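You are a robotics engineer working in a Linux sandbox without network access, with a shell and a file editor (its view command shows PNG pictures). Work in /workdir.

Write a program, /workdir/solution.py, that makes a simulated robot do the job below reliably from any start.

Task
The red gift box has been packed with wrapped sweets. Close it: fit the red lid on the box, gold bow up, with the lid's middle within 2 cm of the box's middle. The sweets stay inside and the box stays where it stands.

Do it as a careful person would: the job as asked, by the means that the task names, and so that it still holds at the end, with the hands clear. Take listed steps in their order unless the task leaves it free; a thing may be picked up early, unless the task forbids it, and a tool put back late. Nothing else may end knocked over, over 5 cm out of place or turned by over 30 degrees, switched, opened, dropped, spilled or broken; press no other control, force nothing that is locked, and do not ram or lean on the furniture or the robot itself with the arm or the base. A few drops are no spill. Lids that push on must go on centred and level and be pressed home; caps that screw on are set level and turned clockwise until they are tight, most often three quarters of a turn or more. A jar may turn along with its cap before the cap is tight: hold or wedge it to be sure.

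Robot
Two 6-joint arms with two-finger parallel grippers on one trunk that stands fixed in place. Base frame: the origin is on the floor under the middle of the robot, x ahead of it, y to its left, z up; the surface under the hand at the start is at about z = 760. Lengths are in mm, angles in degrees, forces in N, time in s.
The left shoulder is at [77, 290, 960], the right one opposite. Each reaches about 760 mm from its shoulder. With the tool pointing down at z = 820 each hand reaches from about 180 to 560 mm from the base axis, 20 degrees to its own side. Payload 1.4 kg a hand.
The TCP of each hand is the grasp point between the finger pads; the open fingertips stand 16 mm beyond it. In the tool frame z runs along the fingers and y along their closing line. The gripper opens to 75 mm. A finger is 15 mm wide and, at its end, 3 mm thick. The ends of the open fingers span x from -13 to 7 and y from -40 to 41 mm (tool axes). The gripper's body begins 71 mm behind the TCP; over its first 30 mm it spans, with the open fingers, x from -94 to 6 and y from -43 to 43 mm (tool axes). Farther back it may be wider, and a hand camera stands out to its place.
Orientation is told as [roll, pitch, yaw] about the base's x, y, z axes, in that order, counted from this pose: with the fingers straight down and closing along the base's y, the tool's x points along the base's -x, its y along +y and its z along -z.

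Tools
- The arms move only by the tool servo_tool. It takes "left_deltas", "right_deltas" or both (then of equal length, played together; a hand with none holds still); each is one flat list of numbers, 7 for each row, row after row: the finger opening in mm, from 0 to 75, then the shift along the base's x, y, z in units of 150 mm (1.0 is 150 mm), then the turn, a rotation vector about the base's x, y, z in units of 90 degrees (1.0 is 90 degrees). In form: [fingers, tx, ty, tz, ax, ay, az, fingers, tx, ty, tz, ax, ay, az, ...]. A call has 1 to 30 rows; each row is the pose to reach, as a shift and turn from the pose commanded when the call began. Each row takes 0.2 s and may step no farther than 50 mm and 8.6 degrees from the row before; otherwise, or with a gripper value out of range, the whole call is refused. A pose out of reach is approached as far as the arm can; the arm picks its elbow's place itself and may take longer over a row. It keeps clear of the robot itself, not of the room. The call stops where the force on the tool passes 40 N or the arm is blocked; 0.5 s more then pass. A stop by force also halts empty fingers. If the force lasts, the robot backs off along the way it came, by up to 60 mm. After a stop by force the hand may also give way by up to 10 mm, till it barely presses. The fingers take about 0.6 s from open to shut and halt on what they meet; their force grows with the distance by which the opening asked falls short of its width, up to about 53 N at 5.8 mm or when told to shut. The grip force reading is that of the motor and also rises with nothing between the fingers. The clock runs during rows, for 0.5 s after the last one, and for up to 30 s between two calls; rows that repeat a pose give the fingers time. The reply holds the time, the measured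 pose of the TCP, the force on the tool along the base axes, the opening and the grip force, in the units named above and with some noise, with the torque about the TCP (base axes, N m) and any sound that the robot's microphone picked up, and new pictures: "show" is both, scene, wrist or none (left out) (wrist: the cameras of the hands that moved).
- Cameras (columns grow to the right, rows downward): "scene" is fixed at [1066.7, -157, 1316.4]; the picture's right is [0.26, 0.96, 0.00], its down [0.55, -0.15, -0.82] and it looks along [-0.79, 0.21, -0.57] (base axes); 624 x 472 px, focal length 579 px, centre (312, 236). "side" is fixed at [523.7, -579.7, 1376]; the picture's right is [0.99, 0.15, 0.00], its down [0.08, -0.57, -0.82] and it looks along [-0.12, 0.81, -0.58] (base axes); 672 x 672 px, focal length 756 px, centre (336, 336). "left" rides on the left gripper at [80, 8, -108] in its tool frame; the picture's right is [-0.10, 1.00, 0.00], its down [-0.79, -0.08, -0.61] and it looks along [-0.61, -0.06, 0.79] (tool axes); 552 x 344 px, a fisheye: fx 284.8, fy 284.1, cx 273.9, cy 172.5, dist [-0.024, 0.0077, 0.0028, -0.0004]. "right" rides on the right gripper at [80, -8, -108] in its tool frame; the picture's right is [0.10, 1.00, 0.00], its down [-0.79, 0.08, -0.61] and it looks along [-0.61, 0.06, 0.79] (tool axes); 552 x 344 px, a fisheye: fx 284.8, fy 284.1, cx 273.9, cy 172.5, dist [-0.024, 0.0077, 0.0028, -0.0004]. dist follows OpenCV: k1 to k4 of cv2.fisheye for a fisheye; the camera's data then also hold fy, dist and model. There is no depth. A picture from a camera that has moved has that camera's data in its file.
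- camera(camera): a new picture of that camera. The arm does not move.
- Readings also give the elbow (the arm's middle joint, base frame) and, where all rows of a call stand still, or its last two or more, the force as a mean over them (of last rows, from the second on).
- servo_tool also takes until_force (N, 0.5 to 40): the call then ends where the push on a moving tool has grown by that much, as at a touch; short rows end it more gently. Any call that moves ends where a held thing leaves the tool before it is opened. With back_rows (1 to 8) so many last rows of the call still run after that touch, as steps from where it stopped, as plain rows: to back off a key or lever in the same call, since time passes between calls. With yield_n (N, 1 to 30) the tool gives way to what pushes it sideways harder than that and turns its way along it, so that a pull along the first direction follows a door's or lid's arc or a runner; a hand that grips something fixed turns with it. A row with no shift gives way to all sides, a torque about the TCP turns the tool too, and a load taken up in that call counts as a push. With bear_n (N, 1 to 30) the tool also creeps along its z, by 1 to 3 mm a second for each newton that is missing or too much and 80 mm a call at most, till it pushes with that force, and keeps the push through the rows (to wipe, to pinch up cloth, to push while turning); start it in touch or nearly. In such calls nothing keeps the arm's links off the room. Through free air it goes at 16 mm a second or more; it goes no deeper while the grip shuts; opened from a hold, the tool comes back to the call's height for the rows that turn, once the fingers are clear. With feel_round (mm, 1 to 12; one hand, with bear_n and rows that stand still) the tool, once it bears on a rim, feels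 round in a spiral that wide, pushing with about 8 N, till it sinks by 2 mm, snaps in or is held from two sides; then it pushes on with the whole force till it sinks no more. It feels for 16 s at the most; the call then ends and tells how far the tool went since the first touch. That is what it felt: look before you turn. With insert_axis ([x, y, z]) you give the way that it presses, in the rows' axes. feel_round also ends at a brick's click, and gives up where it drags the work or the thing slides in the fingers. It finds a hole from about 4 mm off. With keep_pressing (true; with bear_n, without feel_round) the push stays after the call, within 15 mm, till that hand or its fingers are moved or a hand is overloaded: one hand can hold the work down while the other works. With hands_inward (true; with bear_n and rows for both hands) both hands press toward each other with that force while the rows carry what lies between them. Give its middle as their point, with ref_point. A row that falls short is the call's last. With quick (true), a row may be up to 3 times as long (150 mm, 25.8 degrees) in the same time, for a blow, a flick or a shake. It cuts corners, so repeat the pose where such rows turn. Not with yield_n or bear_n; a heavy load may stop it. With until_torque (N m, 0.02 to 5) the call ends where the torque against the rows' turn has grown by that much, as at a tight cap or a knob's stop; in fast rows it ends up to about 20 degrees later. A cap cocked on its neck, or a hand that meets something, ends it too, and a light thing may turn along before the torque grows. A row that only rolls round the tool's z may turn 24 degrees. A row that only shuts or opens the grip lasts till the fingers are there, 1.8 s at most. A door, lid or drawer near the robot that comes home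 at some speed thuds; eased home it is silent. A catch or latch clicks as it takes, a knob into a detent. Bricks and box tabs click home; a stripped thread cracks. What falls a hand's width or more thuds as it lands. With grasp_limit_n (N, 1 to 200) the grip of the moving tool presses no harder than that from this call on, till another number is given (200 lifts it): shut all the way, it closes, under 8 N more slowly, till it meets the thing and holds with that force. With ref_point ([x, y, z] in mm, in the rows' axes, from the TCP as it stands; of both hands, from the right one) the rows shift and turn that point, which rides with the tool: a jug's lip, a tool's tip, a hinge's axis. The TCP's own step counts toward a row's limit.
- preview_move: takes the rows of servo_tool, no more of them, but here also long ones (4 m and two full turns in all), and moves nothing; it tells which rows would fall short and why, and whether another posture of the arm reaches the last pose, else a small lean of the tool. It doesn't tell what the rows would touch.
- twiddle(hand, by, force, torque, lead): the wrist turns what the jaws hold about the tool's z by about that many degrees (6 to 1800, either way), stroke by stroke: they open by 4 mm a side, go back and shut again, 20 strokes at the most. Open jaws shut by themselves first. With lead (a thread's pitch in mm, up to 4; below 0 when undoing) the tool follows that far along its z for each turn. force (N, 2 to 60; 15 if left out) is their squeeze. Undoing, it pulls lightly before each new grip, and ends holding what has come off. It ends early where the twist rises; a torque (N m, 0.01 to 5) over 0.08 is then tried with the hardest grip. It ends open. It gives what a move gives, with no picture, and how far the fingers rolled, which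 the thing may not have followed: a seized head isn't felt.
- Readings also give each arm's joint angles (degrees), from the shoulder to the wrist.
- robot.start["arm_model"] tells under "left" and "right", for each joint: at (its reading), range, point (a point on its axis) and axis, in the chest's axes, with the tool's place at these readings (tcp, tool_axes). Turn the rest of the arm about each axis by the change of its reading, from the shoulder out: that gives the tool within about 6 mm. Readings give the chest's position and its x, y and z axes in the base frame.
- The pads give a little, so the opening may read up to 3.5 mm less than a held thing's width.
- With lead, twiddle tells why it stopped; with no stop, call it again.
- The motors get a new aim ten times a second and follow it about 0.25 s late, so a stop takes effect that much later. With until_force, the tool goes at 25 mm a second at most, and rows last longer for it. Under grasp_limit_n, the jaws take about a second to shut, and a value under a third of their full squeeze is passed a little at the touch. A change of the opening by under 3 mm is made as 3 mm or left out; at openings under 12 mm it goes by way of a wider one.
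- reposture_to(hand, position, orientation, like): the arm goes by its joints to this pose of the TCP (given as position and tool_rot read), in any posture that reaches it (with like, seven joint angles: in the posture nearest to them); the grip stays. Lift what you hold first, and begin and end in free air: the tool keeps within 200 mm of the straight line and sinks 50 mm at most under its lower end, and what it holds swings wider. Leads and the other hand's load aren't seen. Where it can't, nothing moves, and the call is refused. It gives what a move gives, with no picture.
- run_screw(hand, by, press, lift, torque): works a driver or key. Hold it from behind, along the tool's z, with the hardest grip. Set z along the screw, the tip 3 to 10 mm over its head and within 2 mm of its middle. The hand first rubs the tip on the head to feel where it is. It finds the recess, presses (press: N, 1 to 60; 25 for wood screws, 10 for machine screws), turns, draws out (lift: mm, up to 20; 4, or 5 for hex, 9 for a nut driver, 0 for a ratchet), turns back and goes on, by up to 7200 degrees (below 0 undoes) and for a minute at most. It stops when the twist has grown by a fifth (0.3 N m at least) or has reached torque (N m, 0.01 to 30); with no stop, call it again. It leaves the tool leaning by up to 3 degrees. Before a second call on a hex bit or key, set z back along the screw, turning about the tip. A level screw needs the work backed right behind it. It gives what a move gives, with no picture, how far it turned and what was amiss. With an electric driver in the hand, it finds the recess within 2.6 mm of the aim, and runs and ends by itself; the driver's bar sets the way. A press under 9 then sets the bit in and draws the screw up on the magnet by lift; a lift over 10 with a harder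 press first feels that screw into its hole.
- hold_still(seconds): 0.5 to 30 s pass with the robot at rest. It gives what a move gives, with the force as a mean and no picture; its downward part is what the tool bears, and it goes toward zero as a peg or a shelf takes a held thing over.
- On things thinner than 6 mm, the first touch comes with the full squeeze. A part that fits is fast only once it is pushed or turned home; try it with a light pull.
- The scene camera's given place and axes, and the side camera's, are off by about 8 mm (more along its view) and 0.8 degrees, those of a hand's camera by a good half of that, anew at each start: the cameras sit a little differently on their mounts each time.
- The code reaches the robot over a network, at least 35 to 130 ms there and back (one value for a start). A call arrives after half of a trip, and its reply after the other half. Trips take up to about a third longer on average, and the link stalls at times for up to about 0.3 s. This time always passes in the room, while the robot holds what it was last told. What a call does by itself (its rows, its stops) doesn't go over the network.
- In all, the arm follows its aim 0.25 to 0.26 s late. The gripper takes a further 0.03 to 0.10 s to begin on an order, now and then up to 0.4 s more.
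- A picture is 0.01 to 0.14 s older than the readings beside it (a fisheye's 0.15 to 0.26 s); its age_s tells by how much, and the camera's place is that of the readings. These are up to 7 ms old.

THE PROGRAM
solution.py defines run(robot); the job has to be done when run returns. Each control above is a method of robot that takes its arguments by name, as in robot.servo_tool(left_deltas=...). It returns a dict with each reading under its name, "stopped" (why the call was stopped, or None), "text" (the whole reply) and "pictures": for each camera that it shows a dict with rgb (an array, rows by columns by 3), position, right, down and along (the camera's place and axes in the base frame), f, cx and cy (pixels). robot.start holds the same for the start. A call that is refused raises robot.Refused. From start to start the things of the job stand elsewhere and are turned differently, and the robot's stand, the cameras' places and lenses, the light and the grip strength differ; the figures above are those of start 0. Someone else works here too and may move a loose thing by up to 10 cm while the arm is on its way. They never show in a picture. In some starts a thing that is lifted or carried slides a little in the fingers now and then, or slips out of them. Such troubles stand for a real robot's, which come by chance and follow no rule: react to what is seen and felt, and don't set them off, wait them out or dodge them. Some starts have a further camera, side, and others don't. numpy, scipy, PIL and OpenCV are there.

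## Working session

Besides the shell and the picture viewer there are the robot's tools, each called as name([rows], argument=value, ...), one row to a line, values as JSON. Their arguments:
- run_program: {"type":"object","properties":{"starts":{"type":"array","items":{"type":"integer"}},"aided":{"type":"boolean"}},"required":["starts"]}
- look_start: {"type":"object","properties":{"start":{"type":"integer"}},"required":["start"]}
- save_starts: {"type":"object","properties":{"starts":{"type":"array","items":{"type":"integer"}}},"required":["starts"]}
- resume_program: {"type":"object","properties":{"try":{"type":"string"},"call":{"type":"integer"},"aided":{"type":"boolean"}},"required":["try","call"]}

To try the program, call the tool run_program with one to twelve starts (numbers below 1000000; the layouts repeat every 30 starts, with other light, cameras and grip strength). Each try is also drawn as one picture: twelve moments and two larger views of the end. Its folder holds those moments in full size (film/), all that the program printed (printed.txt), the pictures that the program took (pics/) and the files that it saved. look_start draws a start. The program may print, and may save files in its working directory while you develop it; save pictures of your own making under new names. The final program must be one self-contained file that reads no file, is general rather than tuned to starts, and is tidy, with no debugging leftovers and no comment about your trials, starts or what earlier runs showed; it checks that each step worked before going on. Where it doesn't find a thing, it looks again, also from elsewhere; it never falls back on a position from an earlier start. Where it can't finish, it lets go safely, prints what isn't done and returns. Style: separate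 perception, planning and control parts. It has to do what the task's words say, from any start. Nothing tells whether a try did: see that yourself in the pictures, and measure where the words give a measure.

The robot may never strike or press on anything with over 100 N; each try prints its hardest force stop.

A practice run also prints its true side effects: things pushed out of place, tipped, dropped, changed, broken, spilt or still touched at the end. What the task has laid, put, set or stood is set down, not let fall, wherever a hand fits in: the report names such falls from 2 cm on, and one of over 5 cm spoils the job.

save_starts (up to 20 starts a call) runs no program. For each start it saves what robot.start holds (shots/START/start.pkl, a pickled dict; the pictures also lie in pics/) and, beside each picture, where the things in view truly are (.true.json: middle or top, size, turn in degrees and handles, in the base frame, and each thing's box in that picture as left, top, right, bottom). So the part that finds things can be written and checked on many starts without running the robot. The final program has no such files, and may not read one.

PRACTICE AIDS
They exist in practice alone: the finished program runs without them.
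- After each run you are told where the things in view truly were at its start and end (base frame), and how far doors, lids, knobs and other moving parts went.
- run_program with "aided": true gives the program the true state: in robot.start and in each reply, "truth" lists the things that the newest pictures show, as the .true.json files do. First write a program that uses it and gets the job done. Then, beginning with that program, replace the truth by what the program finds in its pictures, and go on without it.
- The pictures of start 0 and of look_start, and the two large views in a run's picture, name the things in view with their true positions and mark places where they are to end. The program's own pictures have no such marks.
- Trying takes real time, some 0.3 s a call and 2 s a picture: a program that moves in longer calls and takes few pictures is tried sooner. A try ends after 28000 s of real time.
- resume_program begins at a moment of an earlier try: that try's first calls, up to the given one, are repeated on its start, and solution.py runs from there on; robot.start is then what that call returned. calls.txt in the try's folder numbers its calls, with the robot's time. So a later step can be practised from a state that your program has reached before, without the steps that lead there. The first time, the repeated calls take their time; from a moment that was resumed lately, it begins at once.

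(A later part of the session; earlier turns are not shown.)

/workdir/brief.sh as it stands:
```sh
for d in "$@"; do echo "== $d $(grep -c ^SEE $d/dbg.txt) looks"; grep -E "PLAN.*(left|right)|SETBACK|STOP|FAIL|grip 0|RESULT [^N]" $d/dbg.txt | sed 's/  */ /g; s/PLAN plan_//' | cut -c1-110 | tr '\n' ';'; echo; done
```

run_program(starts=[0,2,3,5,6,7,8,10], aided=true)

```text
start 0: the program ran to its end; ended at 57 s after 48 calls; force stops 0; side effects: none; picture: runs/013_start0/film.png
truly, at the start (base frame, mm): box lid middle [624.0, 67.0, 786.0], turned 142.0 degrees; gift box middle [440.0, 0.0, 791.0], turned -90.0 degrees; wrapped sweet middle [401.0, 15.0, 772.0], turned -90.0 degrees; wrapped sweet middle [427.0, -15.0, 772.0], turned -90.0 degrees; wrapped sweet middle [453.0, 15.0, 772.0], turned -90.0 degrees; wrapped sweet middle [479.0, -15.0, 772.0], turned -90.0 degrees
truly, at the end (base frame, mm): box lid middle [442.0, -2.0, 822.0], turned 179.0 degrees; gift box middle [441.0, -2.0, 791.0], turned -91.0 degrees; glue gun switch middle [706.0, -251.0, 782.0], turned to 12.0 degrees (shut -12.0, open 12.0); hot glue stick middle [747.0, -257.0, 834.0], turned 11.0 degrees; glitter bauble middle [749.0, -163.0, 775.0], turned 41.0 degrees; glue gun trigger middle [764.0, -254.0, 788.0], turned to -0.0 degrees (shut 0.0, open 20.0); glue gun middle [758.0, -255.0, 800.0], turned 11.0 degrees; wooden star middle [772.0, -144.0, 765.0], turned -170.0 degrees; glue gun cord middle [696.0, -487.0, 766.0]; frosted craft berry middle [788.0, -89.0, 768.0], turned -104.0 degrees; frosted craft berry middle [809.0, -123.0, 768.0], turned -29.0 degrees; gold fir sprig middle [813.0, 69.0, 834.0], turned -138.0 degrees; glitter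 bauble middle [809.0, -78.0, 775.0], turned 173.0 degrees; wooden star middle [815.0, -104.0, 765.0], turned -158.0 degrees; frosted craft berry middle [841.0, -190.0, 768.0], turned 87.0 degrees
truly, parts that move: glue gun switch turns from -12 (shut) to 12 (open) degrees: 12 at the start, 12 to 12 on the way, 12 at the end; glue gun trigger turns from 0 (shut) to 20 (open) degrees: -0 at the start, -0 to -0 on the way, -0 at the end
RESULT None

start 2: the program ran to its end; ended at 56 s after 49 calls; force stops 0; side effects: none; picture: runs/013_start2/film.png
truly, at the start (base frame, mm): box lid middle [610.0, 17.0, 786.0], turned 100.0 degrees; gift box middle [390.0, -50.0, 791.0], turned -90.0 degrees; wrapped sweet middle [377.0, -65.0, 772.0], turned -90.0 degrees; wrapped sweet middle [351.0, -35.0, 772.0], turned -90.0 degrees; wrapped sweet middle [403.0, -35.0, 772.0], turned -90.0 degrees; wrapped sweet middle [429.0, -65.0, 772.0], turned -90.0 degrees; glitter bauble middle [699.0, -213.0, 775.0], turned 41.0 degrees; hot glue stick middle [697.0, -307.0, 834.0], turned 11.0 degrees
truly, at the end (base frame, mm): box lid middle [391.0, -52.0, 822.0], turned 90.0 degrees; gift box middle [392.0, -52.0, 791.0], turned -90.0 degrees; glue gun switch middle [656.0, -301.0, 782.0], turned to 12.0 degrees (shut -12.0, open 12.0); hot glue stick middle [697.0, -307.0, 834.0], turned 11.0 degrees; glitter bauble middle [699.0, -213.0, 775.0], turned 41.0 degrees; glue gun trigger middle [714.0, -304.0, 788.0], turned to -0.0 degrees (shut 0.0, open 20.0); glue gun middle [708.0, -305.0, 800.0], turned 11.0 degrees; wooden star middle [722.0, -194.0, 765.0], turned -170.0 degrees; glue gun cord middle [646.0, -537.0, 766.0]; frosted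 craft berry middle [738.0, -139.0, 768.0], turned -104.0 degrees; glue gun stand middle [769.0, -293.0, 767.0], turned to -0.0 degrees (shut 55.0, open 0.0); frosted craft berry middle [759.0, -173.0, 768.0], turned -29.0 degrees; gold fir sprig middle [763.0, 19.0, 834.0], turned -138.0 degrees; glitter bauble middle [759.0, -128.0, 775.0], turned 173.0 degrees; wooden star middle [765.0, -154.0, 765.0], turned -158.0 degrees; frosted craft berry middle [791.0, -240.0, 768.0], turned 87.0 degrees
truly, parts that move: glue gun trigger turns from 0 (shut) to 20 (open) degrees: -0 at the start, -0 to -0 on the way, -0 at the end; glue gun switch turns from -12 (shut) to 12 (open) degrees: 12 at the start, 12 to 12 on the way, 12 at the end; glue gun stand turns from 55 (shut) to 0 (open) degrees: -0 at the start, -0 to -0 on the way, -0 at the end
RESULT None

start 3: the program ran to its end; ended at 71 s after 67 calls; force stops 0; side effects: none; picture: runs/013_start3/film.png
truly, at the start (base frame, mm): box lid middle [646.0, 169.0, 786.0], turned -69.0 degrees; gift box middle [440.0, 50.0, 791.0], turned -90.0 degrees; wrapped sweet middle [427.0, 35.0, 772.0], turned -90.0 degrees; wrapped sweet middle [401.0, 65.0, 772.0], turned -90.0 degrees; wrapped sweet middle [479.0, 35.0, 772.0], turned -90.0 degrees; wrapped sweet middle [453.0, 65.0, 772.0], turned -90.0 degrees; glue gun switch middle [706.0, -201.0, 782.0], turned to 12.0 degrees (shut -12.0, open 12.0)
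truly, at the end (base frame, mm): box lid middle [440.0, 48.0, 822.0], turned -90.0 degrees; gift box middle [442.0, 48.0, 791.0], turned -90.0 degrees; glue gun switch middle [706.0, -201.0, 782.0], turned to 12.0 degrees (shut -12.0, open 12.0); hot glue stick middle [747.0, -207.0, 834.0], turned 11.0 degrees; glue gun feed collar middle [771.0, -202.0, 822.0], slid to -0.0 (shut 0.0, open 4.0); glitter bauble middle [749.0, -113.0, 775.0], turned 41.0 degrees; glue gun trigger middle [764.0, -204.0, 788.0], turned to -0.0 degrees (shut 0.0, open 20.0); glue gun middle [758.0, -205.0, 800.0], turned 11.0 degrees; wooden star middle [772.0, -94.0, 765.0], turned -170.0 degrees; glue gun cord middle [696.0, -437.0, 766.0]; frosted craft berry middle [788.0, -38.0, 768.0], turned -104.0 degrees; glue gun stand middle [819.0, -193.0, 767.0], turned to -0.0 degrees (shut 55.0, open 0.0); frosted craft berry middle [809.0, -73.0, 768.0], turned -29.0 degrees; gold fir sprig middle [813.0, 120.0, 834.0], turned -138.0 degrees; glitter bauble middle [809.0, -27.0, 775.0], turned 173.0 degrees; wooden star middle [815.0, -54.0, 765.0], turned -158.0 degrees
truly, parts that move: glue gun switch turns from -12 (shut) to 12 (open) degrees: 12 at the start, 12 to 12 on the way, 12 at the end; glue gun feed collar slides from 0 (shut) to 4 (open) mm: -0 at the start, -0 to -0 on the way, -0 at the end; glue gun trigger turns from 0 (shut) to 20 (open) degrees: -0 at the start, -0 to -0 on the way, -0 at the end; glue gun stand turns from 55 (shut) to 0 (open) degrees: -0 at the start, -0 to -0 on the way, -0 at the end
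RESULT None

start 5: the program ran to its end; ended at 79 s after 71 calls; force stops 0; side effects: none; picture: runs/013_start5/film.png
truly, at the start (base frame, mm): box lid middle [660.0, 141.0, 786.0], turned -7.0 degrees; gift box middle [490.0, 50.0, 791.0], turned -90.0 degrees; wrapped sweet middle [451.0, 65.0, 772.0], turned -90.0 degrees; wrapped sweet middle [503.0, 65.0, 772.0], turned -90.0 degrees; wrapped sweet middle [477.0, 35.0, 772.0], turned -90.0 degrees; wrapped sweet middle [529.0, 35.0, 772.0], turned -90.0 degrees
truly, at the end (base frame, mm): box lid middle [493.0, 48.0, 822.0], turned 0.0 degrees; gift box middle [493.0, 47.0, 791.0], turned -90.0 degrees; glue gun switch middle [756.0, -201.0, 782.0], turned to 12.0 degrees (shut -12.0, open 12.0); hot glue stick middle [797.0, -207.0, 834.0], turned 11.0 degrees; glitter bauble middle [799.0, -113.0, 775.0], turned 41.0 degrees; glue gun trigger middle [814.0, -204.0, 788.0], turned to -0.0 degrees (shut 0.0, open 20.0); glue gun middle [808.0, -205.0, 800.0], turned 11.0 degrees; wooden star middle [822.0, -94.0, 765.0], turned -170.0 degrees; glue gun cord middle [746.0, -437.0, 766.0]; frosted craft berry middle [838.0, -39.0, 768.0], turned -104.0 degrees; glue gun stand middle [869.0, -193.0, 767.0], turned to -0.0 degrees (shut 55.0, open 0.0); gold fir sprig middle [863.0, 119.0, 834.0], turned -138.0 degrees; frosted craft berry middle [859.0, -73.0, 768.0], turned -29.0 degrees; glitter bauble middle [859.0, -28.0, 775.0], turned 173.0 degrees; wooden star middle [865.0, -54.0, 765.0], turned -158.0 degrees; frosted craft berry middle [891.0, -140.0, 768.0], turned 87.0 degrees
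truly, parts that move: glue gun switch turns from -12 (shut) to 12 (open) degrees: 12 at the start, 12 to 12 on the way, 12 at the end; right table drawer slides from 0 (shut) to 320 (open) mm: 0 at the start, 0 to 0 on the way, 0 at the end; glue gun trigger turns from 0 (shut) to 20 (open) degrees: -0 at the start, -0 to -0 on the way, -0 at the end; glue gun stand turns from 55 (shut) to 0 (open) degrees: -0 at the start, -0 to -0 on the way, -0 at the end
RESULT None

start 6: the program ran to its end; ended at 57 s after 49 calls; force stops 0; side effects: none; picture: runs/013_start6/film.png
truly, at the start (base frame, mm): box lid middle [629.0, 66.0, 786.0], turned -34.0 degrees; gift box middle [440.0, 0.0, 791.0], turned -90.0 degrees; wrapped sweet middle [401.0, 15.0, 772.0], turned -90.0 degrees; wrapped sweet middle [453.0, 15.0, 772.0], turned -90.0 degrees; wrapped sweet middle [427.0, -15.0, 772.0], turned -90.0 degrees; wrapped sweet middle [479.0, -15.0, 772.0], turned -90.0 degrees
truly, at the end (base frame, mm): box lid middle [442.0, -1.0, 822.0], turned 0.0 degrees; gift box middle [442.0, -3.0, 791.0], turned -90.0 degrees; glue gun switch middle [706.0, -251.0, 782.0], turned to 12.0 degrees (shut -12.0, open 12.0); hot glue stick middle [747.0, -257.0, 834.0], turned 11.0 degrees; glitter bauble middle [749.0, -163.0, 775.0], turned 41.0 degrees; glue gun trigger middle [764.0, -254.0, 788.0], turned to -0.0 degrees (shut 0.0, open 20.0); glue gun middle [758.0, -255.0, 800.0], turned 11.0 degrees; wooden star middle [772.0, -144.0, 765.0], turned -170.0 degrees; glue gun cord middle [696.0, -487.0, 766.0]; frosted craft berry middle [788.0, -88.0, 768.0], turned -104.0 degrees; glue gun stand middle [819.0, -243.0, 767.0], turned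 to -0.0 degrees (shut 55.0, open 0.0); frosted craft berry middle [809.0, -123.0, 768.0], turned -29.0 degrees; gold fir sprig middle [813.0, 70.0, 834.0], turned -138.0 degrees; glitter bauble middle [809.0, -77.0, 775.0], turned 173.0 degrees; wooden star middle [815.0, -104.0, 765.0], turned -158.0 degrees; frosted craft berry middle [841.0, -190.0, 768.0], turned 87.0 degrees
truly, parts that move: glue gun switch turns from -12 (shut) to 12 (open) degrees: 12 at the start, 12 to 12 on the way, 12 at the end; right table drawer slides from 0 (shut) to 320 (open) mm: 0 at the start, 0 to 0 on the way, 0 at the end; glue gun trigger turns from 0 (shut) to 20 (open) degrees: -0 at the start, -0 to -0 on the way, -0 at the end; glue gun stand turns from 55 (shut) to 0 (open) degrees: -0 at the start, -0 to -0 on the way, -0 at the end
RESULT None

start 7: the program ran to its end; ended at 54 s after 49 calls; force stops 0; side effects: none; picture: runs/013_start7/film.png
truly, at the start (base frame, mm): box lid middle [559.0, 16.0, 786.0], turned -75.0 degrees; gift box middle [390.0, 0.0, 791.0], turned -90.0 degrees; wrapped sweet middle [377.0, -15.0, 772.0], turned -90.0 degrees; wrapped sweet middle [351.0, 15.0, 772.0], turned -90.0 degrees; wrapped sweet middle [429.0, -15.0, 772.0], turned -90.0 degrees; wrapped sweet middle [403.0, 15.0, 772.0], turned -90.0 degrees; glue gun switch middle [656.0, -251.0, 782.0], turned to 12.0 degrees (shut -12.0, open 12.0); glitter bauble middle [699.0, -163.0, 775.0], turned 41.0 degrees; hot glue stick middle [697.0, -257.0, 834.0], turned 11.0 degrees
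truly, at the end (base frame, mm): box lid middle [393.0, -4.0, 822.0], turned -90.0 degrees; gift box middle [393.0, -3.0, 791.0], turned -90.0 degrees; glue gun switch middle [656.0, -251.0, 782.0], turned to 12.0 degrees (shut -12.0, open 12.0); hot glue stick middle [697.0, -257.0, 834.0], turned 11.0 degrees; glitter bauble middle [699.0, -163.0, 775.0], turned 41.0 degrees; glue gun trigger middle [714.0, -254.0, 788.0], turned to -0.0 degrees (shut 0.0, open 20.0); glue gun middle [708.0, -255.0, 800.0], turned 11.0 degrees; wooden star middle [722.0, -144.0, 765.0], turned -170.0 degrees; glue gun cord middle [646.0, -487.0, 766.0]; frosted craft berry middle [738.0, -89.0, 768.0], turned -104.0 degrees; glue gun stand middle [769.0, -243.0, 767.0], turned to -0.0 degrees (shut 55.0, open 0.0); frosted craft berry middle [759.0, -123.0, 768.0], turned -29.0 degrees; gold fir sprig middle [763.0, 69.0, 834.0], turned -138.0 degrees; glitter bauble middle [759.0, -78.0, 775.0], turned 173.0 degrees; wooden star middle [765.0, -104.0, 765.0], turned -158.0 degrees; frosted craft berry middle [791.0, -190.0, 768.0], turned 87.0 degrees
truly, parts that move: glue gun switch turns from -12 (shut) to 12 (open) degrees: 12 at the start, 12 to 12 on the way, 12 at the end; glue gun trigger turns from 0 (shut) to 20 (open) degrees: -0 at the start, -0 to -0 on the way, -0 at the end; glue gun stand turns from 55 (shut) to 0 (open) degrees: -0 at the start, -0 to -0 on the way, -0 at the end
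RESULT None

start 8: the program ran to its end; ended at 57 s after 49 calls; force stops 0; side effects: none; picture: runs/013_start8/film.png
truly, at the start (base frame, mm): box lid middle [606.0, 59.0, 786.0], turned 63.0 degrees; gift box middle [440.0, -50.0, 791.0], turned -90.0 degrees; wrapped sweet middle [401.0, -35.0, 772.0], turned -90.0 degrees; wrapped sweet middle [427.0, -65.0, 772.0], turned -90.0 degrees; wrapped sweet middle [453.0, -35.0, 772.0], turned -90.0 degrees; wrapped sweet middle [479.0, -65.0, 772.0], turned -90.0 degrees; left table drawer middle [538.0, 340.0, 670.0], slid to 0.0 (shut 0.0, open 320.0)
truly, at the end (base frame, mm): box lid middle [441.0, -53.0, 822.0], turned 90.0 degrees; gift box middle [442.0, -53.0, 791.0], turned -90.0 degrees; glue gun switch middle [706.0, -301.0, 782.0], turned to 12.0 degrees (shut -12.0, open 12.0); hot glue stick middle [747.0, -307.0, 834.0], turned 11.0 degrees; glitter bauble middle [749.0, -213.0, 775.0], turned 41.0 degrees; glue gun trigger middle [764.0, -304.0, 788.0], turned to -0.0 degrees (shut 0.0, open 20.0); glue gun middle [758.0, -305.0, 800.0], turned 11.0 degrees; wooden star middle [772.0, -194.0, 765.0], turned -170.0 degrees; glue gun cord middle [696.0, -537.0, 766.0]; frosted craft berry middle [788.0, -139.0, 768.0], turned -104.0 degrees; glue gun stand middle [819.0, -293.0, 767.0], turned to -0.0 degrees (shut 55.0, open 0.0); frosted craft berry middle [809.0, -173.0, 768.0], turned -29.0 degrees; gold fir sprig middle [813.0, 19.0, 834.0], turned -138.0 degrees; glitter bauble middle [809.0, -128.0, 775.0], turned 173.0 degrees; wooden star middle [815.0, -154.0, 765.0], turned -158.0 degrees; frosted craft berry middle [841.0, -240.0, 768.0], turned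 87.0 degrees
truly, parts that move: left table drawer slides from 0 (shut) to 320 (open) mm: 0 at the start, 0 to 0 on the way, 0 at the end; glue gun switch turns from -12 (shut) to 12 (open) degrees: 12 at the start, 12 to 12 on the way, 12 at the end; right table drawer slides from 0 (shut) to 320 (open) mm: 0 at the start, 0 to 0 on the way, 0 at the end; glue gun trigger turns from 0 (shut) to 20 (open) degrees: -0 at the start, -0 to -0 on the way, -0 at the end; glue gun stand turns from 55 (shut) to 0 (open) degrees: -0 at the start, -0 to -0 on the way, -0 at the end
RESULT None

start 10: the program ran to its end; ended at 65 s after 48 calls; force stops 0; side effects: none; picture: runs/013_start10/film.png
truly, at the start (base frame, mm): box lid middle [616.0, -14.0, 786.0], turned 24.0 degrees; gift box middle [440.0, -50.0, 791.0], turned -90.0 degrees; wrapped sweet middle [401.0, -35.0, 772.0], turned -90.0 degrees; wrapped sweet middle [453.0, -35.0, 772.0], turned -90.0 degrees; wrapped sweet middle [427.0, -65.0, 772.0], turned -90.0 degrees; wrapped sweet middle [479.0, -65.0, 772.0], turned -90.0 degrees
truly, at the end (base frame, mm): box lid middle [443.0, -47.0, 822.0], turned 0.0 degrees; gift box middle [443.0, -48.0, 791.0], turned -90.0 degrees; glue gun switch middle [706.0, -301.0, 782.0], turned to 12.0 degrees (shut -12.0, open 12.0); hot glue stick middle [747.0, -307.0, 834.0], turned 11.0 degrees; glitter bauble middle [749.0, -213.0, 775.0], turned 41.0 degrees; glue gun trigger middle [764.0, -304.0, 788.0], turned to -0.0 degrees (shut 0.0, open 20.0); glue gun middle [758.0, -305.0, 800.0], turned 11.0 degrees; wooden star middle [772.0, -194.0, 765.0], turned -170.0 degrees; glue gun cord middle [696.0, -537.0, 766.0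]; frosted craft berry middle [788.0, -139.0, 768.0], turned -104.0 degrees; glue gun stand middle [819.0, -293.0, 767.0], turned to -0.0 degrees (shut 55.0, open 0.0); frosted craft berry middle [809.0, -173.0, 768.0], turned -29.0 degrees; gold fir sprig middle [813.0, 19.0, 834.0], turned -138.0 degrees; glitter bauble middle [809.0, -128.0, 775.0], turned 173.0 degrees; wooden star middle [815.0, -154.0, 765.0], turned -158.0 degrees; frosted craft berry middle [841.0, -240.0, 768.0], turned 87.0 degrees
truly, parts that move: glue gun switch turns from -12 (shut) to 12 (open) degrees: 12 at the start, 12 to 12 on the way, 12 at the end; glue gun trigger turns from 0 (shut) to 20 (open) degrees: -0 at the start, -0 to -0 on the way, -0 at the end; glue gun stand turns from 55 (shut) to 0 (open) degrees: -0 at the start, -0 to -0 on the way, -0 at the end
RESULT None
```

```bash
cd /workdir; sh brief.sh runs/013_*
```

```text
== runs/013_start0 8 looks
pinch left tilt 40 skew 0 back 4 ; grip 0 17.3 31.4;
== runs/013_start10 8 looks
pinch right tilt 55 skew 45 back 6 ; grip 0 17.2 30.5;
== runs/013_start2 8 looks
pinch left tilt 45 skew 15 back 5 ; grip 0 17.1 31.5;
== runs/013_start3 11 looks
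pinch left tilt 45 skew 15 back 5 ;SETBACK the lid or the box was moved;pinch left tilt 30 skew 15 back 3 ; grip 0 16.2 30.7;
== runs/013_start5 11 looks
pinch left tilt 45 skew 0 back 5 ; grip 0 17.0 31.6;STOP stopped in row 7 (left hand): the held thing left the tool; the commanded pose is now the measured one []; mv l [ 0 0 93 0 0 0] miss [ 0.4 0. -15. ] 0.3 F [-6 2 -1] w 0.0 FAIL;SETBACK the lid slipped out of the fingers;pinch left tilt 40 skew 0 back 4 ; grip 0 17.0 31.1;
== runs/013_start6 8 looks
pinch left tilt 45 skew 0 back 5 ; grip 0 17.2 31.7;
== runs/013_start7 8 looks
pinch left tilt 40 skew 0 back 4 ; grip 0 17.0 30.4;
== runs/013_start8 8 looks
pinch left tilt 55 skew 45 back 6 ; grip 0 16.9 29.8;
```

```bash
cd /workdir && cat mk.sh && wc -l v2/*.py && cat v2/a_head.py v2/b_see.py
```

```text
cd /workdir/v2; cat a_head.py b_see.py c_plan.py d_arm.py e_job.py "$@" > ../solution.py
   93 v2/a_head.py
  430 v2/b_see.py
  217 v2/c_plan.py
   94 v2/d_arm.py
   71 v2/dbg.py
  181 v2/e_job.py
    5 v2/f_run.py
   19 v2/ov.py
   12 v2/t1.py
   22 v2/t2.py
   23 v2/util.py
   16 v2/x1.py
    3 v2/x2.py
 1186 total
"""Closes the gift box: one hand carries the lid by its bow while the other lends its camera.

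Perception fits models of the lid and the box to the edges in all pictures at once. Planning chooses
the hand, the pinch and a corner-first way onto the box. Control moves the soft arms, and the job
looks after every step to see whether it worked. Lengths are in mm and angles in degrees; poses are
4 x 4 matrices in the base frame unless said otherwise.
"""
from collections import namedtuple
from itertools import product

import cv2
import numpy as np
from scipy.spatial.transform import Rotation

TABLE_Z = 760.0
LID_HALF, LID_HEIGHT, LID_DEPTH = 64.5, 30.0, 26.0
BOX_HALF, BOX_HEIGHT, BOX_WALL = 60.3, 62.0, 1.5
RIBBON_HALF, RIBBON_THICKNESS = 9.0, 0.4
BOW_HALF_LENGTH, BOW_HALF_WIDTH, BOW_HEIGHT = 46.0, 8.0, 22.0


# ---------------------------------------------------------------- geometry

X, Y, Z = np.eye(3)
FINGERS_DOWN = np.diag([-1.0, 1.0, -1.0])
inverse = np.linalg.inv


def length(v):
    return np.linalg.norm(v, axis=-1)


def unit(v):
    return v / np.maximum(length(v)[..., None], 1e-9)


def dot(a, b):
    return np.sum(a * b, axis=-1)


def turn(degrees):
    """Rotation matrix (or matrices) of a rotation vector."""
    return Rotation.from_rotvec(degrees, degrees=True).as_matrix()


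def pose(position=(0, 0, 0), rotation=np.eye(3)):
    result = np.eye(4)
    result[:3, :3], result[:3, 3] = rotation, position
    return result


def place(frame, points):
    return points @ frame[:3, :3].T + frame[:3, 3]


def offset(goal, origin):
    """Shift and turn, in base axes, that take origin to goal."""
    spin = Rotation.from_matrix(goal[:3, :3] @ origin[:3, :3].T).as_rotvec(degrees=True)
    return np.r_[goal[:3, 3] - origin[:3, 3], spin]


def moved(frame, step):
    """The frame shifted by step[:3] and turned about its own origin by step[3:]."""
    step = np.r_[step, np.zeros(6 - len(step))]
    return pose(frame[:3, 3] + step[:3], turn(step[3:]) @ frame[:3, :3])


def near(a, b, shift, spin):
    way = offset(a, b)
    return length(way[:3]) <= shift and length(way[3:]) <= spin


def subdivide(start, goals, shift, spin):
    """Poses on straight lines from start through the goals, at most shift and spin apart."""
    poses = []
    for goal in goals:
        way = offset(goal, start)
        count = int(np.ceil(max(length(way[:3]) / shift, length(way[3:]) / spin, 1)))
        poses += [moved(start, way * (k + 1) / count) for k in range(count)]
        start = goal
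    return poses


def heading(frame):
    return np.degrees(np.arctan2(frame[1, 0], frame[0, 0]))


def slope(frame):
    return np.degrees(np.arccos(np.clip(frame[2, 2], -1, 1)))


def levelled(frame, z):
    return pose([*frame[:2, 3], z], turn(heading(frame) * Z))


# ---------------------------------------------------------------- perception

RED, GOLD, PLAIN, AROUND = range(4)            # what a patch of a shape should look like
OUTLINE, PAINTED, RIM = range(3)               # kinds of edge
EDGE_BIAS = 0.35                               # pixels by which blur makes red areas look smaller
SIDES = [(X, Y), (Y, -X), (-X, -Y), (-Y, X)]   # outward normal and direction of each wall
SURE, LIKELY, POOR = 0.75, 0.5, 0.25           # shares of a thing's edges that a picture bears out

# How far off a pose may be: along, then about, the base axes.
FIXED_CAMERA = (6, 6, 6, 0.6, 0.6, 0.6)
HAND_CAMERA = (8, 8, 8, 2.5, 2.5, 2.5)
KNOWN = (1, 1, 1, 0.1, 0.1, 0.1)
ON_TABLE = (50, 50, 0.3, 0.1, 0.1, 30)
IN_THE_AIR = (15, 15, 15, 8, 8, 8)

# Outline of a fingertip as its hand's camera sees it: tool x, y outward from the pad, tool z.
FINGER_OUTLINE = np.array([(-24.3, 0, -8), (-5.6, 0, 16), (6.1, 0, 16), (6.1, 2.8, 16), (7.1, 7, -12),
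                           (8.1, 13.4, -30)])


class Shape:
    """A square, ribboned thing as sample points. Its origin is the middle of its foot; a bow lies along x."""

    def __init__(self, half, height, top_radius, corner_radius, is_open):
        self.half, self.height = half, height
        self.blocks = [(np.array([-half, -half, 0]), np.array([half, half, height]))]
        edges, patches = [], []
        along = np.linspace(-half + 7, half - 7, 22)
        along = along[np.abs(along) > RIBBON_HALF + 2]
        up = np.arange(5, height - 4, 4.0)
        for out, run in SIDES:
            wall, ribboned = half * out, abs(out[1]) > 0
            edges += [(wall + s * run + is_open * Z, run, out, -Z, OUTLINE, 0.5) for s in along]
            edges += [(wall + s * run + height * Z, run, out, Z, RIM if is_open else OUTLINE, top_radius)
                      for s in along]
            edges += [(wall + half * run + z * Z, Z, out, run, OUTLINE, corner_radius) for z in up]
            for s in np.array([-0.85, -0.45, 0.45, 0.85]) * half:
                patches += [(wall + s * run + z * height * Z, out, out, RED) for z in (0.25, 0.75)]
                patches += [(wall + s * run + 5 * (out - Z), out, -Z, AROUND)]
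                if is_open:
                    patches += [(wall + s * run + z * height * Z, -out, -out, PLAIN) for z in (0.7, 0.9)]
                    patches += [(wall + s * run + height * Z + 5 * (Z - out), out, out, PLAIN)]
                else:
                    patches += [(wall + s * run + height * Z + 5 * (out + Z), out, Z, AROUND)]
                    patches += [(wall - 8 * out + s * run + height * Z, Z, Z, RED)]
            for z in (0.25, 0.75):
                patches += [(wall + half * run + z * height * Z + 5 * (out + run), out, run, AROUND)]
                patches += [(wall + z * height * Z, out, out, GOLD if ribboned else RED)]
            if ribboned:
                edges += [(wall + RIBBON_THICKNESS * out + k * RIBBON_HALF * run + z * Z, Z, out, -k * run, PAINTED, 0)
                          for z in up for k in (-1, 1)]
        if not is_open:
            top, bow = height * Z, np.array([BOW_HALF_LENGTH, BOW_HALF_WIDTH, 0])
            self.blocks.append((top - bow, top + bow + BOW_HEIGHT * Z))
            edges += [(top + RIBBON_THICKNESS * Z + k * RIBBON_HALF * X + s * Y, Y, Z, -k * X, PAINTED, 0)
                      for s in along for k in (-1, 1)]
            patches += [(top + s * Y, Z, Z, GOLD) for s in (-55, -40, -25, 25, 40, 55)]
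            patches += [(top + s * X + 0.75 * BOW_HEIGHT * Z, Z, Z, GOLD) for s in (-35, -22, 0, 22, 35)]
            patches += [(top + 30 * (out + run), Z, Z, RED) for out, run in SIDES]
        self.edges = [np.array(column) for column in zip(*edges)]
        self.patches = [np.array(column) for column in zip(*patches)]


LID = Shape(LID_HALF, LID_HEIGHT, 2.5, 6.0, is_open=False)
BOX = Shape(BOX_HALF, BOX_HEIGHT, 0.0, 1.2, is_open=True)


class Estimate:
    """A pose to be fitted, tied to its prior by sigma."""

    def __init__(self, prior, sigma):
        self.prior, self.pose, self.sigma = prior, prior, np.array(sigma, float)


class Thing(Estimate):
    """The lid or the box, with how many of its edge points each camera bears out, and of how many."""

    def __init__(self, shape, prior, sigma):
        super().__init__(prior, sigma)
        self.shape, self.support = shape, {}

    @property
    def evidence(self):
        return sum(hits for hits, _ in self.support.values())

    def share(self, camera):
        hits, expected = self.support.get(camera, (0, 0))
        return hits / max(expected, 35)

    @property
    def certainty(self):
        return max(map(self.share, self.support), default=0)

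    def hides(self, points, eye, margin):
        """Which of the points this thing, grown by margin, hides from the eye."""
        local = inverse(self.pose)
        start = place(local, points)
        ray = place(local, eye) - start
        ray = np.where(np.abs(ray) < 1e-6, 1e-6, ray)
        hidden = np.zeros(points.shape[:-1], bool)
        for (low, high), grow in zip(self.shape.blocks, (margin, 1.5)):
            a, b = (low - grow - start) / ray, (high + grow - start) / ray
            hidden |= np.maximum(np.minimum(a, b).max(-1), 0) < np.minimum(np.maximum(a, b).min(-1), 1)
        return hidden


class View(Estimate):
    """One picture, with the place of its camera as an estimate."""

    def __init__(self, name, picture, sigma):
        axes = np.column_stack([picture[key] for key in ("right", "down", "along")])
        self.told = pose(picture["position"], Rotation.from_matrix(axes).as_matrix())
        super().__init__(self.told, sigma)
        self.name, self.picture = name, picture
        r, g, b = cv2.GaussianBlur(picture["rgb"].astype(np.float32), (0, 0), 0.6).transpose(2, 0, 1)
        self.size = np.array(r.shape[::-1])
        self.contrast = r - g
        self.redness = (r - g) / (r + g + 10)
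        red = np.clip((self.redness - 0.22) / 0.12, 0, 1)
        gold = np.clip(((g - b) / (g + b + 10) - 0.17) / 0.1, 0, 1) * (1 - red)
        self.looks = np.stack([red, gold, 1 - red - gold, 1 - red])

    def project(self, points):
        """Pixels of points in the base frame; those behind the camera fall outside the picture."""
        lens = self.picture
        local = (points - self.pose[:3, 3]) @ self.pose[:3, :3]
        flat = local[..., :2] / np.maximum(local[..., 2:], 1e-3)
        if lens.get("model") == "fisheye":
            angle = np.arctan(length(flat))[..., None]
            flat = unit(flat) * angle * np.polyval(np.r_[lens["dist"][::-1], 1], angle ** 2)
        return flat * [lens["f"], lens.get("fy", lens["f"])] + [lens["cx"] - 0.5, lens["cy"] - 0.5]

    def contains(self, pixels, border=0):
        return np.all((pixels >= border) & (pixels <= self.size - 1 - border), axis=-1)

    def likeness(self, shape, positions, rotations, others):
        """For many poses at once, from 0 to 1: how well the colours match the shape there."""
        points, first, second, kinds = shape.patches
        eye = self.pose[:3, 3]
        eyes = np.einsum("hi,hij->hj", eye - positions, rotations)
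        faces = [eyes @ normals.T > dot(points, normals) for normals in (first, second)]
        facing = np.where(kinds == AROUND, faces[0] != faces[1], faces[0])
        world = points @ rotations.transpose(0, 2, 1) + positions[:, None]
        pixels = self.project(world)
        known = self.contains(pixels)
        for other in others:
            known &= ~other.hides(world + (kinds == AROUND)[:, None] * (world - eye), eye, 1.0)
        u, v = np.clip(np.rint(pixels), 0, self.size - 1).astype(int).transpose(2, 0, 1)
        weights = facing * np.where(kinds == GOLD, 1.5, 1.0) * np.where(known, 1.0, 0.5)
        return dot(np.where(known, self.looks[kinds, v, u], 0.6), weights) / np.maximum(weights.sum(1), 1)

    def edge_points(self, thing, others):
        """Visible edge points of a thing: places, tangents, ways out of the red, and which are thin lines."""
        eye = self.pose[:3, 3]
        points, tangents, first, second, kinds, radii = thing.shape.edges
        sight = unit(place(inverse(thing.pose), eye) - points)
        facing, facing_too = dot(first, sight), dot(second, sight)
        across = unit(np.cross(tangents, sight))
        across *= np.sign(dot(across, np.where((kinds == OUTLINE)[:, None], first + second, second)))[:, None]
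        outline = (kinds == OUTLINE) & ((facing > 0) != (facing_too > 0))
        near_rim, far_rim = (kinds == RIM) & (facing > 0.12), (kinds == RIM) & (facing < 0)
        painted = (kinds == PAINTED) & (facing > 0.2)
        world = place(thing.pose, points + (outline * radii)[:, None] * (across - first - second)
                      - (near_rim + 0.5 * far_rim)[:, None] * BOX_WALL * first)
        keep = (outline | painted | near_rim | far_rim) & self.contains(self.project(world), 4)
        keep &= ~thing.hides(world, eye, -5.0)
        for other in others:
            keep &= ~other.hides(world, eye, 1.5)
        axes = thing.pose[:3, :3].T
        return world[keep], tangents[keep] @ axes, across[keep] @ axes, far_rim[keep]

    def find_edges(self, thing, others, reach):
        """Looks across each edge point for the true edge, up to reach pixels away, and notes the support.

        For those found, gives the points, the gradient of their pixel across the edge, and its distance."""
        points, tangents, outward, thin = self.edge_points(thing, others)
        thing.support[self.name] = (0, 0)
        if not len(points):
            return points, points, np.zeros(0)
        pixels = self.project(points)
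        slopes = np.stack([self.project(points + 0.1 * axis) - pixels for axis in (X, Y, Z)], -1) / 0.1
        run = unit(np.einsum("nij,nj->ni", slopes, tangents))
        normal = run[:, ::-1] * [1, -1]
        gradient = np.einsum("ni,nij->nj", normal, slopes)
        sign = np.sign(dot(gradient, outward))[:, None]
        normal, gradient = normal * sign, gradient * sign

        steps = np.arange(-reach - 2, reach + 2.1, 0.5)
        grid = (pixels[:, None, None] + steps[:, None] * normal[:, None, None]
                + np.array([-1, 0, 1])[:, None, None] * run[:, None, None]).astype(np.float32)
        contrast, redness = (cv2.remap(image, grid.reshape(len(points), -1, 2), None, cv2.INTER_CUBIC,
                                       borderMode=cv2.BORDER_REPLICATE).reshape(grid.shape[:3]).mean(1)
                             for image in (self.contrast, self.redness))
        step = contrast[:, 2:-6] - contrast[:, 6:-2]
        step *= (redness[:, :-8] > 0.22) & (redness[:, 8:] < 0.7 * redness[:, :-8])
        line = contrast[:, 4:-4] - 0.5 * (contrast[:, :-8] + contrast[:, 8:])
        line *= np.abs(contrast[:, :-8] - contrast[:, 8:]) < line
        strength = np.where(thin[:, None], 2 * line, step)
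        steps = steps[4:-4]
        best = steps[np.argmax(strength * (1 - 0.4 * (steps / reach) ** 2), axis=1)]
        window = np.abs(steps - best[:, None]) <= 1.5
        peak = np.where(window, strength, 0).max(1)
        mass = np.maximum(strength - 0.5 * peak[:, None], 0) * window
        distance = mass @ steps / np.maximum(mass.sum(1), 1e-6) + np.where(thin, 0, EDGE_BIAS)
        found = (peak > 12) & (np.abs(best) < reach)

        expected, eye = np.ones(len(points), bool), self.pose[:3, 3]
        for other in others:    # red in front of red shows no edge
            expected &= found | ~other.hides(2 * points - eye, eye, 0.0)
        thing.support[self.name] = (int(np.sum(found & (np.abs(distance) < 1))), int(np.sum(expected)))
        return points[found], gradient[found], distance[found]


def fit(things, views, bystanders=()):
    """Adjusts the poses of things and cameras together until the shapes' edges lie on the pictures' edges."""
    unknowns = things + views
    for reach in (8, 6, 4, 4, 3, 3, 3):
        rows, misses = [], []
        for (i, thing), (j, view) in product(enumerate(things), enumerate(views, len(things))):
            others = [other for other in (*things, *bystanders) if other is not thing]
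            points, gradient, distance = view.find_edges(thing, others, reach)
            row = np.zeros((len(points), len(unknowns), 6))
            for k, sign in ((i, 1), (j, -1)):
                lever = np.radians(points - unknowns[k].pose[:3, 3])
                row[:, k] = sign * np.c_[gradient, np.cross(lever, gradient)]
            rows.append(row.reshape(-1, 6 * len(unknowns)))
            misses.append(distance)
        rows, misses = np.vstack(rows), np.concatenate(misses)
        stiffness = np.concatenate([u.sigma for u in unknowns]) ** -2
        pull = np.concatenate([offset(u.prior, u.pose) for u in unknowns])
        change = np.zeros(len(pull))
        for scale in np.geomspace(reach / 2, max(0.5, reach / 6), 4):
            weighted = rows.T / (1 + ((misses - rows @ change) / scale) ** 2)
            change = np.linalg.solve(weighted @ rows + np.diag(stiffness), weighted @ misses + stiffness * pull)
        for unknown, step in zip(unknowns, change.reshape(-1, 6)):
            unknown.pose = moved(unknown.pose, step)


def search(shape, views, others, positions, rotations, spread):
    """The two poses of a shape whose colours match best, refined from the guesses by random steps."""
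    random = np.random.default_rng(0)

    def rate(positions, rotations):
        parts = np.array_split(np.arange(len(positions)), len(positions) // 2000 + 1)
        return np.concatenate([sum(view.likeness(shape, positions[k], rotations[k], others) ** 4 for view in views)
                               for k in parts])

    scores = rate(positions, rotations)
    for count, shrink in ((60, 1.0), (30, 0.7), (15, 0.5), (8, 0.35), (8, 0.2), (4, 0.1)):
        best = np.argsort(-scores)[:count]
        steps = random.normal(size=(len(best), 60, 6)) * np.multiply(spread, shrink)
        steps[:, 0] = 0
        positions = (positions[best, None] + steps[..., :3]).reshape(-1, 3)
        rotations = turn(steps.reshape(-1, 6)[:, 3:]) @ np.repeat(rotations[best], 60, axis=0)
        scores = rate(positions, rotations)
        best = scores.reshape(-1, 60).argmax(1) + 60 * np.arange(len(best))
        positions, rotations, scores = positions[best], rotations[best], scores[best]
    return [pose(positions[k], rotations[k]) for k in np.argsort(-scores)[:2]]


def search_nearby(shape, views, others, expected, sigma):
    spread = np.minimum(sigma, 6) * (np.array(sigma) > 1)
    steps = np.random.default_rng(0).normal(size=(500, 6)) * 2 * spread
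    return search(shape, views, others, expected[:3, 3] + steps[:, :3], turn(steps[:, 3:]) @ expected[:3, :3], spread)


def search_table(shape, view, others):
    """Searches for a shape that stands flat anywhere on the table."""
    spots = np.mgrid[200:950:12, -500:500:12, TABLE_Z:TABLE_Z + 1].reshape(3, -1).T
    pixels = view.project(spots + 0.5 * shape.height * Z)
    u, v = np.clip(pixels, 0, view.size - 1).astype(int).T
    red_nearby = cv2.blur(view.looks[RED], (61, 61))[v, u] * view.contains(pixels, -30)
    spots = spots[np.argsort(-red_nearby)[:900]]
    rotations = turn(np.arange(0, 180, 12)[:, None] * Z)
    return search(shape, [view], others, np.repeat(spots, len(rotations), axis=0),
                  np.tile(rotations, (len(spots), 1, 1)), (6, 6, 0, 0, 0, 6))


def search_at_box(views, box, count=12000):
    """Searches for a lid that lies on the box or leans against it."""
    random = np.random.default_rng(0)
    away = turn(random.uniform(0, 360, (count, 1)) * Z)[:, :, 0]
    distance = random.uniform(0, 150, (count, 1))
    lean = random.uniform(0, 1, (count, 1)) * np.interp(distance, (0, 60), (15, 55))
    rotations = turn(lean * np.cross(Z, away)) @ turn(random.uniform(0, 180, (count, 1)) * Z)
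    on_table = LID_HALF * np.abs(rotations[:, 2, :2]).sum(1, keepdims=True)
    on_rim = BOX_HEIGHT + (BOX_HALF - distance) * np.tan(np.radians(lean))
    height = np.maximum(on_table, on_rim - random.uniform(0, LID_DEPTH + 5, (count, 1)))
    return search(LID, views, [box], box.pose[:3, 3] + distance * away + height * Z, rotations, (6, 6, 6, 5, 5, 6))


def guesses(expected, views, others):
    """Poses at which a thing might be, each with its sigma, the likeliest first."""
    shape, sigma = expected.shape, expected.sigma
    if expected.pose is not None:
        yield expected.pose, sigma
        yield search_nearby(shape, views, others, expected.pose, sigma)[0], sigma
    for view in views:
        for found in search_table(shape, view, others):
            yield found, ON_TABLE
    if shape is LID and others:
        for found in search_at_box(views, others[0]):
            yield found, IN_THE_AIR


def locate(expected, view_groups, others):
    """The thing where the pictures' edges bear it out, trying one group of views after another; or None."""
    for views in view_groups:
        tried = []
        for guess, sigma in guesses(expected, views, others):
            thing = Thing(expected.shape, guess, sigma)
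            fit([thing], views, others)
            thing.pose = views[0].prior @ inverse(views[0].pose) @ thing.pose
            for view in views:      # the cameras are adjusted later, to both things at once
                view.pose = view.prior
            if thing.certainty > SURE:
                return thing
            tried.append(thing)
        best = max(tried, key=lambda thing: thing.evidence * (thing.certainty > LIKELY))
        if best.certainty > LIKELY:
            return best
    return None


def aim_by_colours(view, things):
    """The pose of a camera, within its uncertainty, from which the colours match the things best."""
    random = np.random.default_rng(0)
    eye, best = view.pose[:3, 3], np.zeros((1, 6))
    for shrink in (1.0, 0.6, 0.4, 0.25, 0.15):
        steps = best[:, None] + random.normal(size=(len(best), 600 // len(best), 6)) * view.sigma * shrink
        steps = np.vstack([best, steps.reshape(-1, 6)])
        back = turn(-steps[:, 3:])
        scores = -0.004 * np.sum((steps / view.sigma) ** 2, axis=1)
        for thing in things:
            positions = np.einsum("hij,hj->hi", back, thing.pose[:3, 3] - eye - steps[:, :3]) + eye
            scores += view.likeness(thing.shape, positions, back @ thing.pose[:3, :3],
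                                    [other for other in things if other is not thing])
        best = steps[np.argsort(-scores)[:10]]
    return moved(view.pose, best[0])


def align(view, things):
    """Finds the place of a camera from things already located; tells whether its picture shows them."""
    tried = []
    for start in (view.pose, aim_by_colours(view, things)):
        view.pose = start
        copies = [Thing(thing.shape, thing.pose, np.minimum(thing.sigma, 2)) for thing in things]
        fit(copies, [view])
        tried.append((sum(copy.evidence for copy in copies), max(copy.certainty for copy in copies), view.pose))
    _, certainty, view.pose = max(tried, key=lambda result: result[0])
    return certainty > POOR


def locate_fingers(view, tool, opening):
    """Where the tool is in the axes of its own camera, from the dark fingers in the picture."""
    starts, spans = FINGER_OUTLINE[:-1], np.diff(FINGER_OUTLINE, axis=0)
    samples = [(start + span * k / count, span) for start, span in zip(starts, spans)
               for count in [int(np.ceil(length(span) / 2))] for k in np.arange(count) + 0.5]
    points, tangents = np.array(samples).transpose(1, 0, 2)
    points = np.vstack([(points + opening / 2 * Y) * [1, side, 1] for side in (1, -1)])
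    tangents = np.vstack([side * unit(tangents) * [1, side, 1] for side in (1, -1)])
    points, tangents = place(tool, points), tangents @ tool[:3, :3].T
    outward = unit(view.project(points + tangents) - view.project(points))[:, ::-1] * [1, -1]
    light = np.log(cv2.GaussianBlur(view.picture["rgb"].max(axis=2).astype(np.float32), (0, 0), 0.8) + 20)

    shift = np.zeros(3)
    for step, gap in ((2.0, 3.0), (0.7, 1.5), (0.2, 1.0)):
        shifts = shift + step * np.mgrid[-7:8, -7:8, -7:8].reshape(3, -1).T
        pixels = view.project(points + shifts[:, None])
        outside, inside = (cv2.remap(light, (pixels + k * gap * outward).astype(np.float32), None, cv2.INTER_LINEAR)
                           for k in (1, -1))
        scores = np.tanh(3 * (outside - inside)).mean(axis=1) - 1e-4 * dot(shifts, shifts)
        shift = shifts[scores.argmax()]
    return inverse(view.pose) @ moved(tool, shift)


Sight = namedtuple("Sight", "lid box tools")   # poses, None where not found; tools by hand, of those seen


class Eyes:
    """Finds the lid, the box and the hands in all cameras together, and learns where the cameras truly are."""

    def __init__(self, start, arms):
        self.mounts = {hand: locate_fingers(View(hand, start["pictures"][hand], HAND_CAMERA), arm.tool, arm.width)
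                       for hand, arm in arms.items()}
        self.errors = {name: np.zeros(6) for name in start["pictures"]}   # from told to true place
        self.calibrated_at = {}
        self.box = None

    def is_known(self, view):
        return view.name in self.calibrated_at and near(view.told, self.calibrated_at[view.name], 0.6, 0.3)

    def prepare(self, name, picture):
        view = View(name, picture, HAND_CAMERA if name in self.mounts else FIXED_CAMERA)
        view.prior = view.pose = moved(view.told, self.errors[name])
        if self.is_known(view):
            view.sigma = np.array(KNOWN)
        return view

    def read(self, pictures, expected_lid=None, sigma=ON_TABLE):
        """What these pictures show; the lid is sought first where it is expected."""
        views = [self.prepare(name, picture) for name, picture in pictures.items()]
        steady = [view for view in views if self.is_known(view) or view.name == "scene"]
        shaky = [view for view in views if view not in steady]
        groups = [steady] + [[view] for view in shaky]
        expected_lid, expected_box = Thing(LID, expected_lid, sigma), Thing(BOX, self.box, ON_TABLE)
        lid = locate(expected_lid, groups[:1], [] if self.box is None else [expected_box])
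        box = locate(expected_box, groups, [lid] if lid else [])
        lid = lid or locate(expected_lid, groups, [box] if box else [])
        things = [thing for thing in (lid, box) if thing]
        if not things:
            return Sight(None, None, {})
        fit(things, steady)
        views = [view for view in steady if max(thing.share(view.name) for thing in things) > POOR]
        views += [view for view in shaky if align(view, things)]
        for thing in things:
            thing.support.clear()
        if views:
            fit(things, views)
        views = [view for view in views if max(thing.share(view.name) for thing in things) > LIKELY]
        for view in views:
            if not self.is_known(view):
                self.errors[view.name], self.calibrated_at[view.name] = offset(view.pose, view.told), view.told
        lid, box = (thing.pose if thing and thing.certainty > LIKELY else None for thing in (lid, box))
        if box is not None:
            self.box = levelled(box, TABLE_Z)
        return Sight(lid, box, {view.name: view.pose @ self.mounts[view.name] for view in views
                                if view.name in self.mounts})
```

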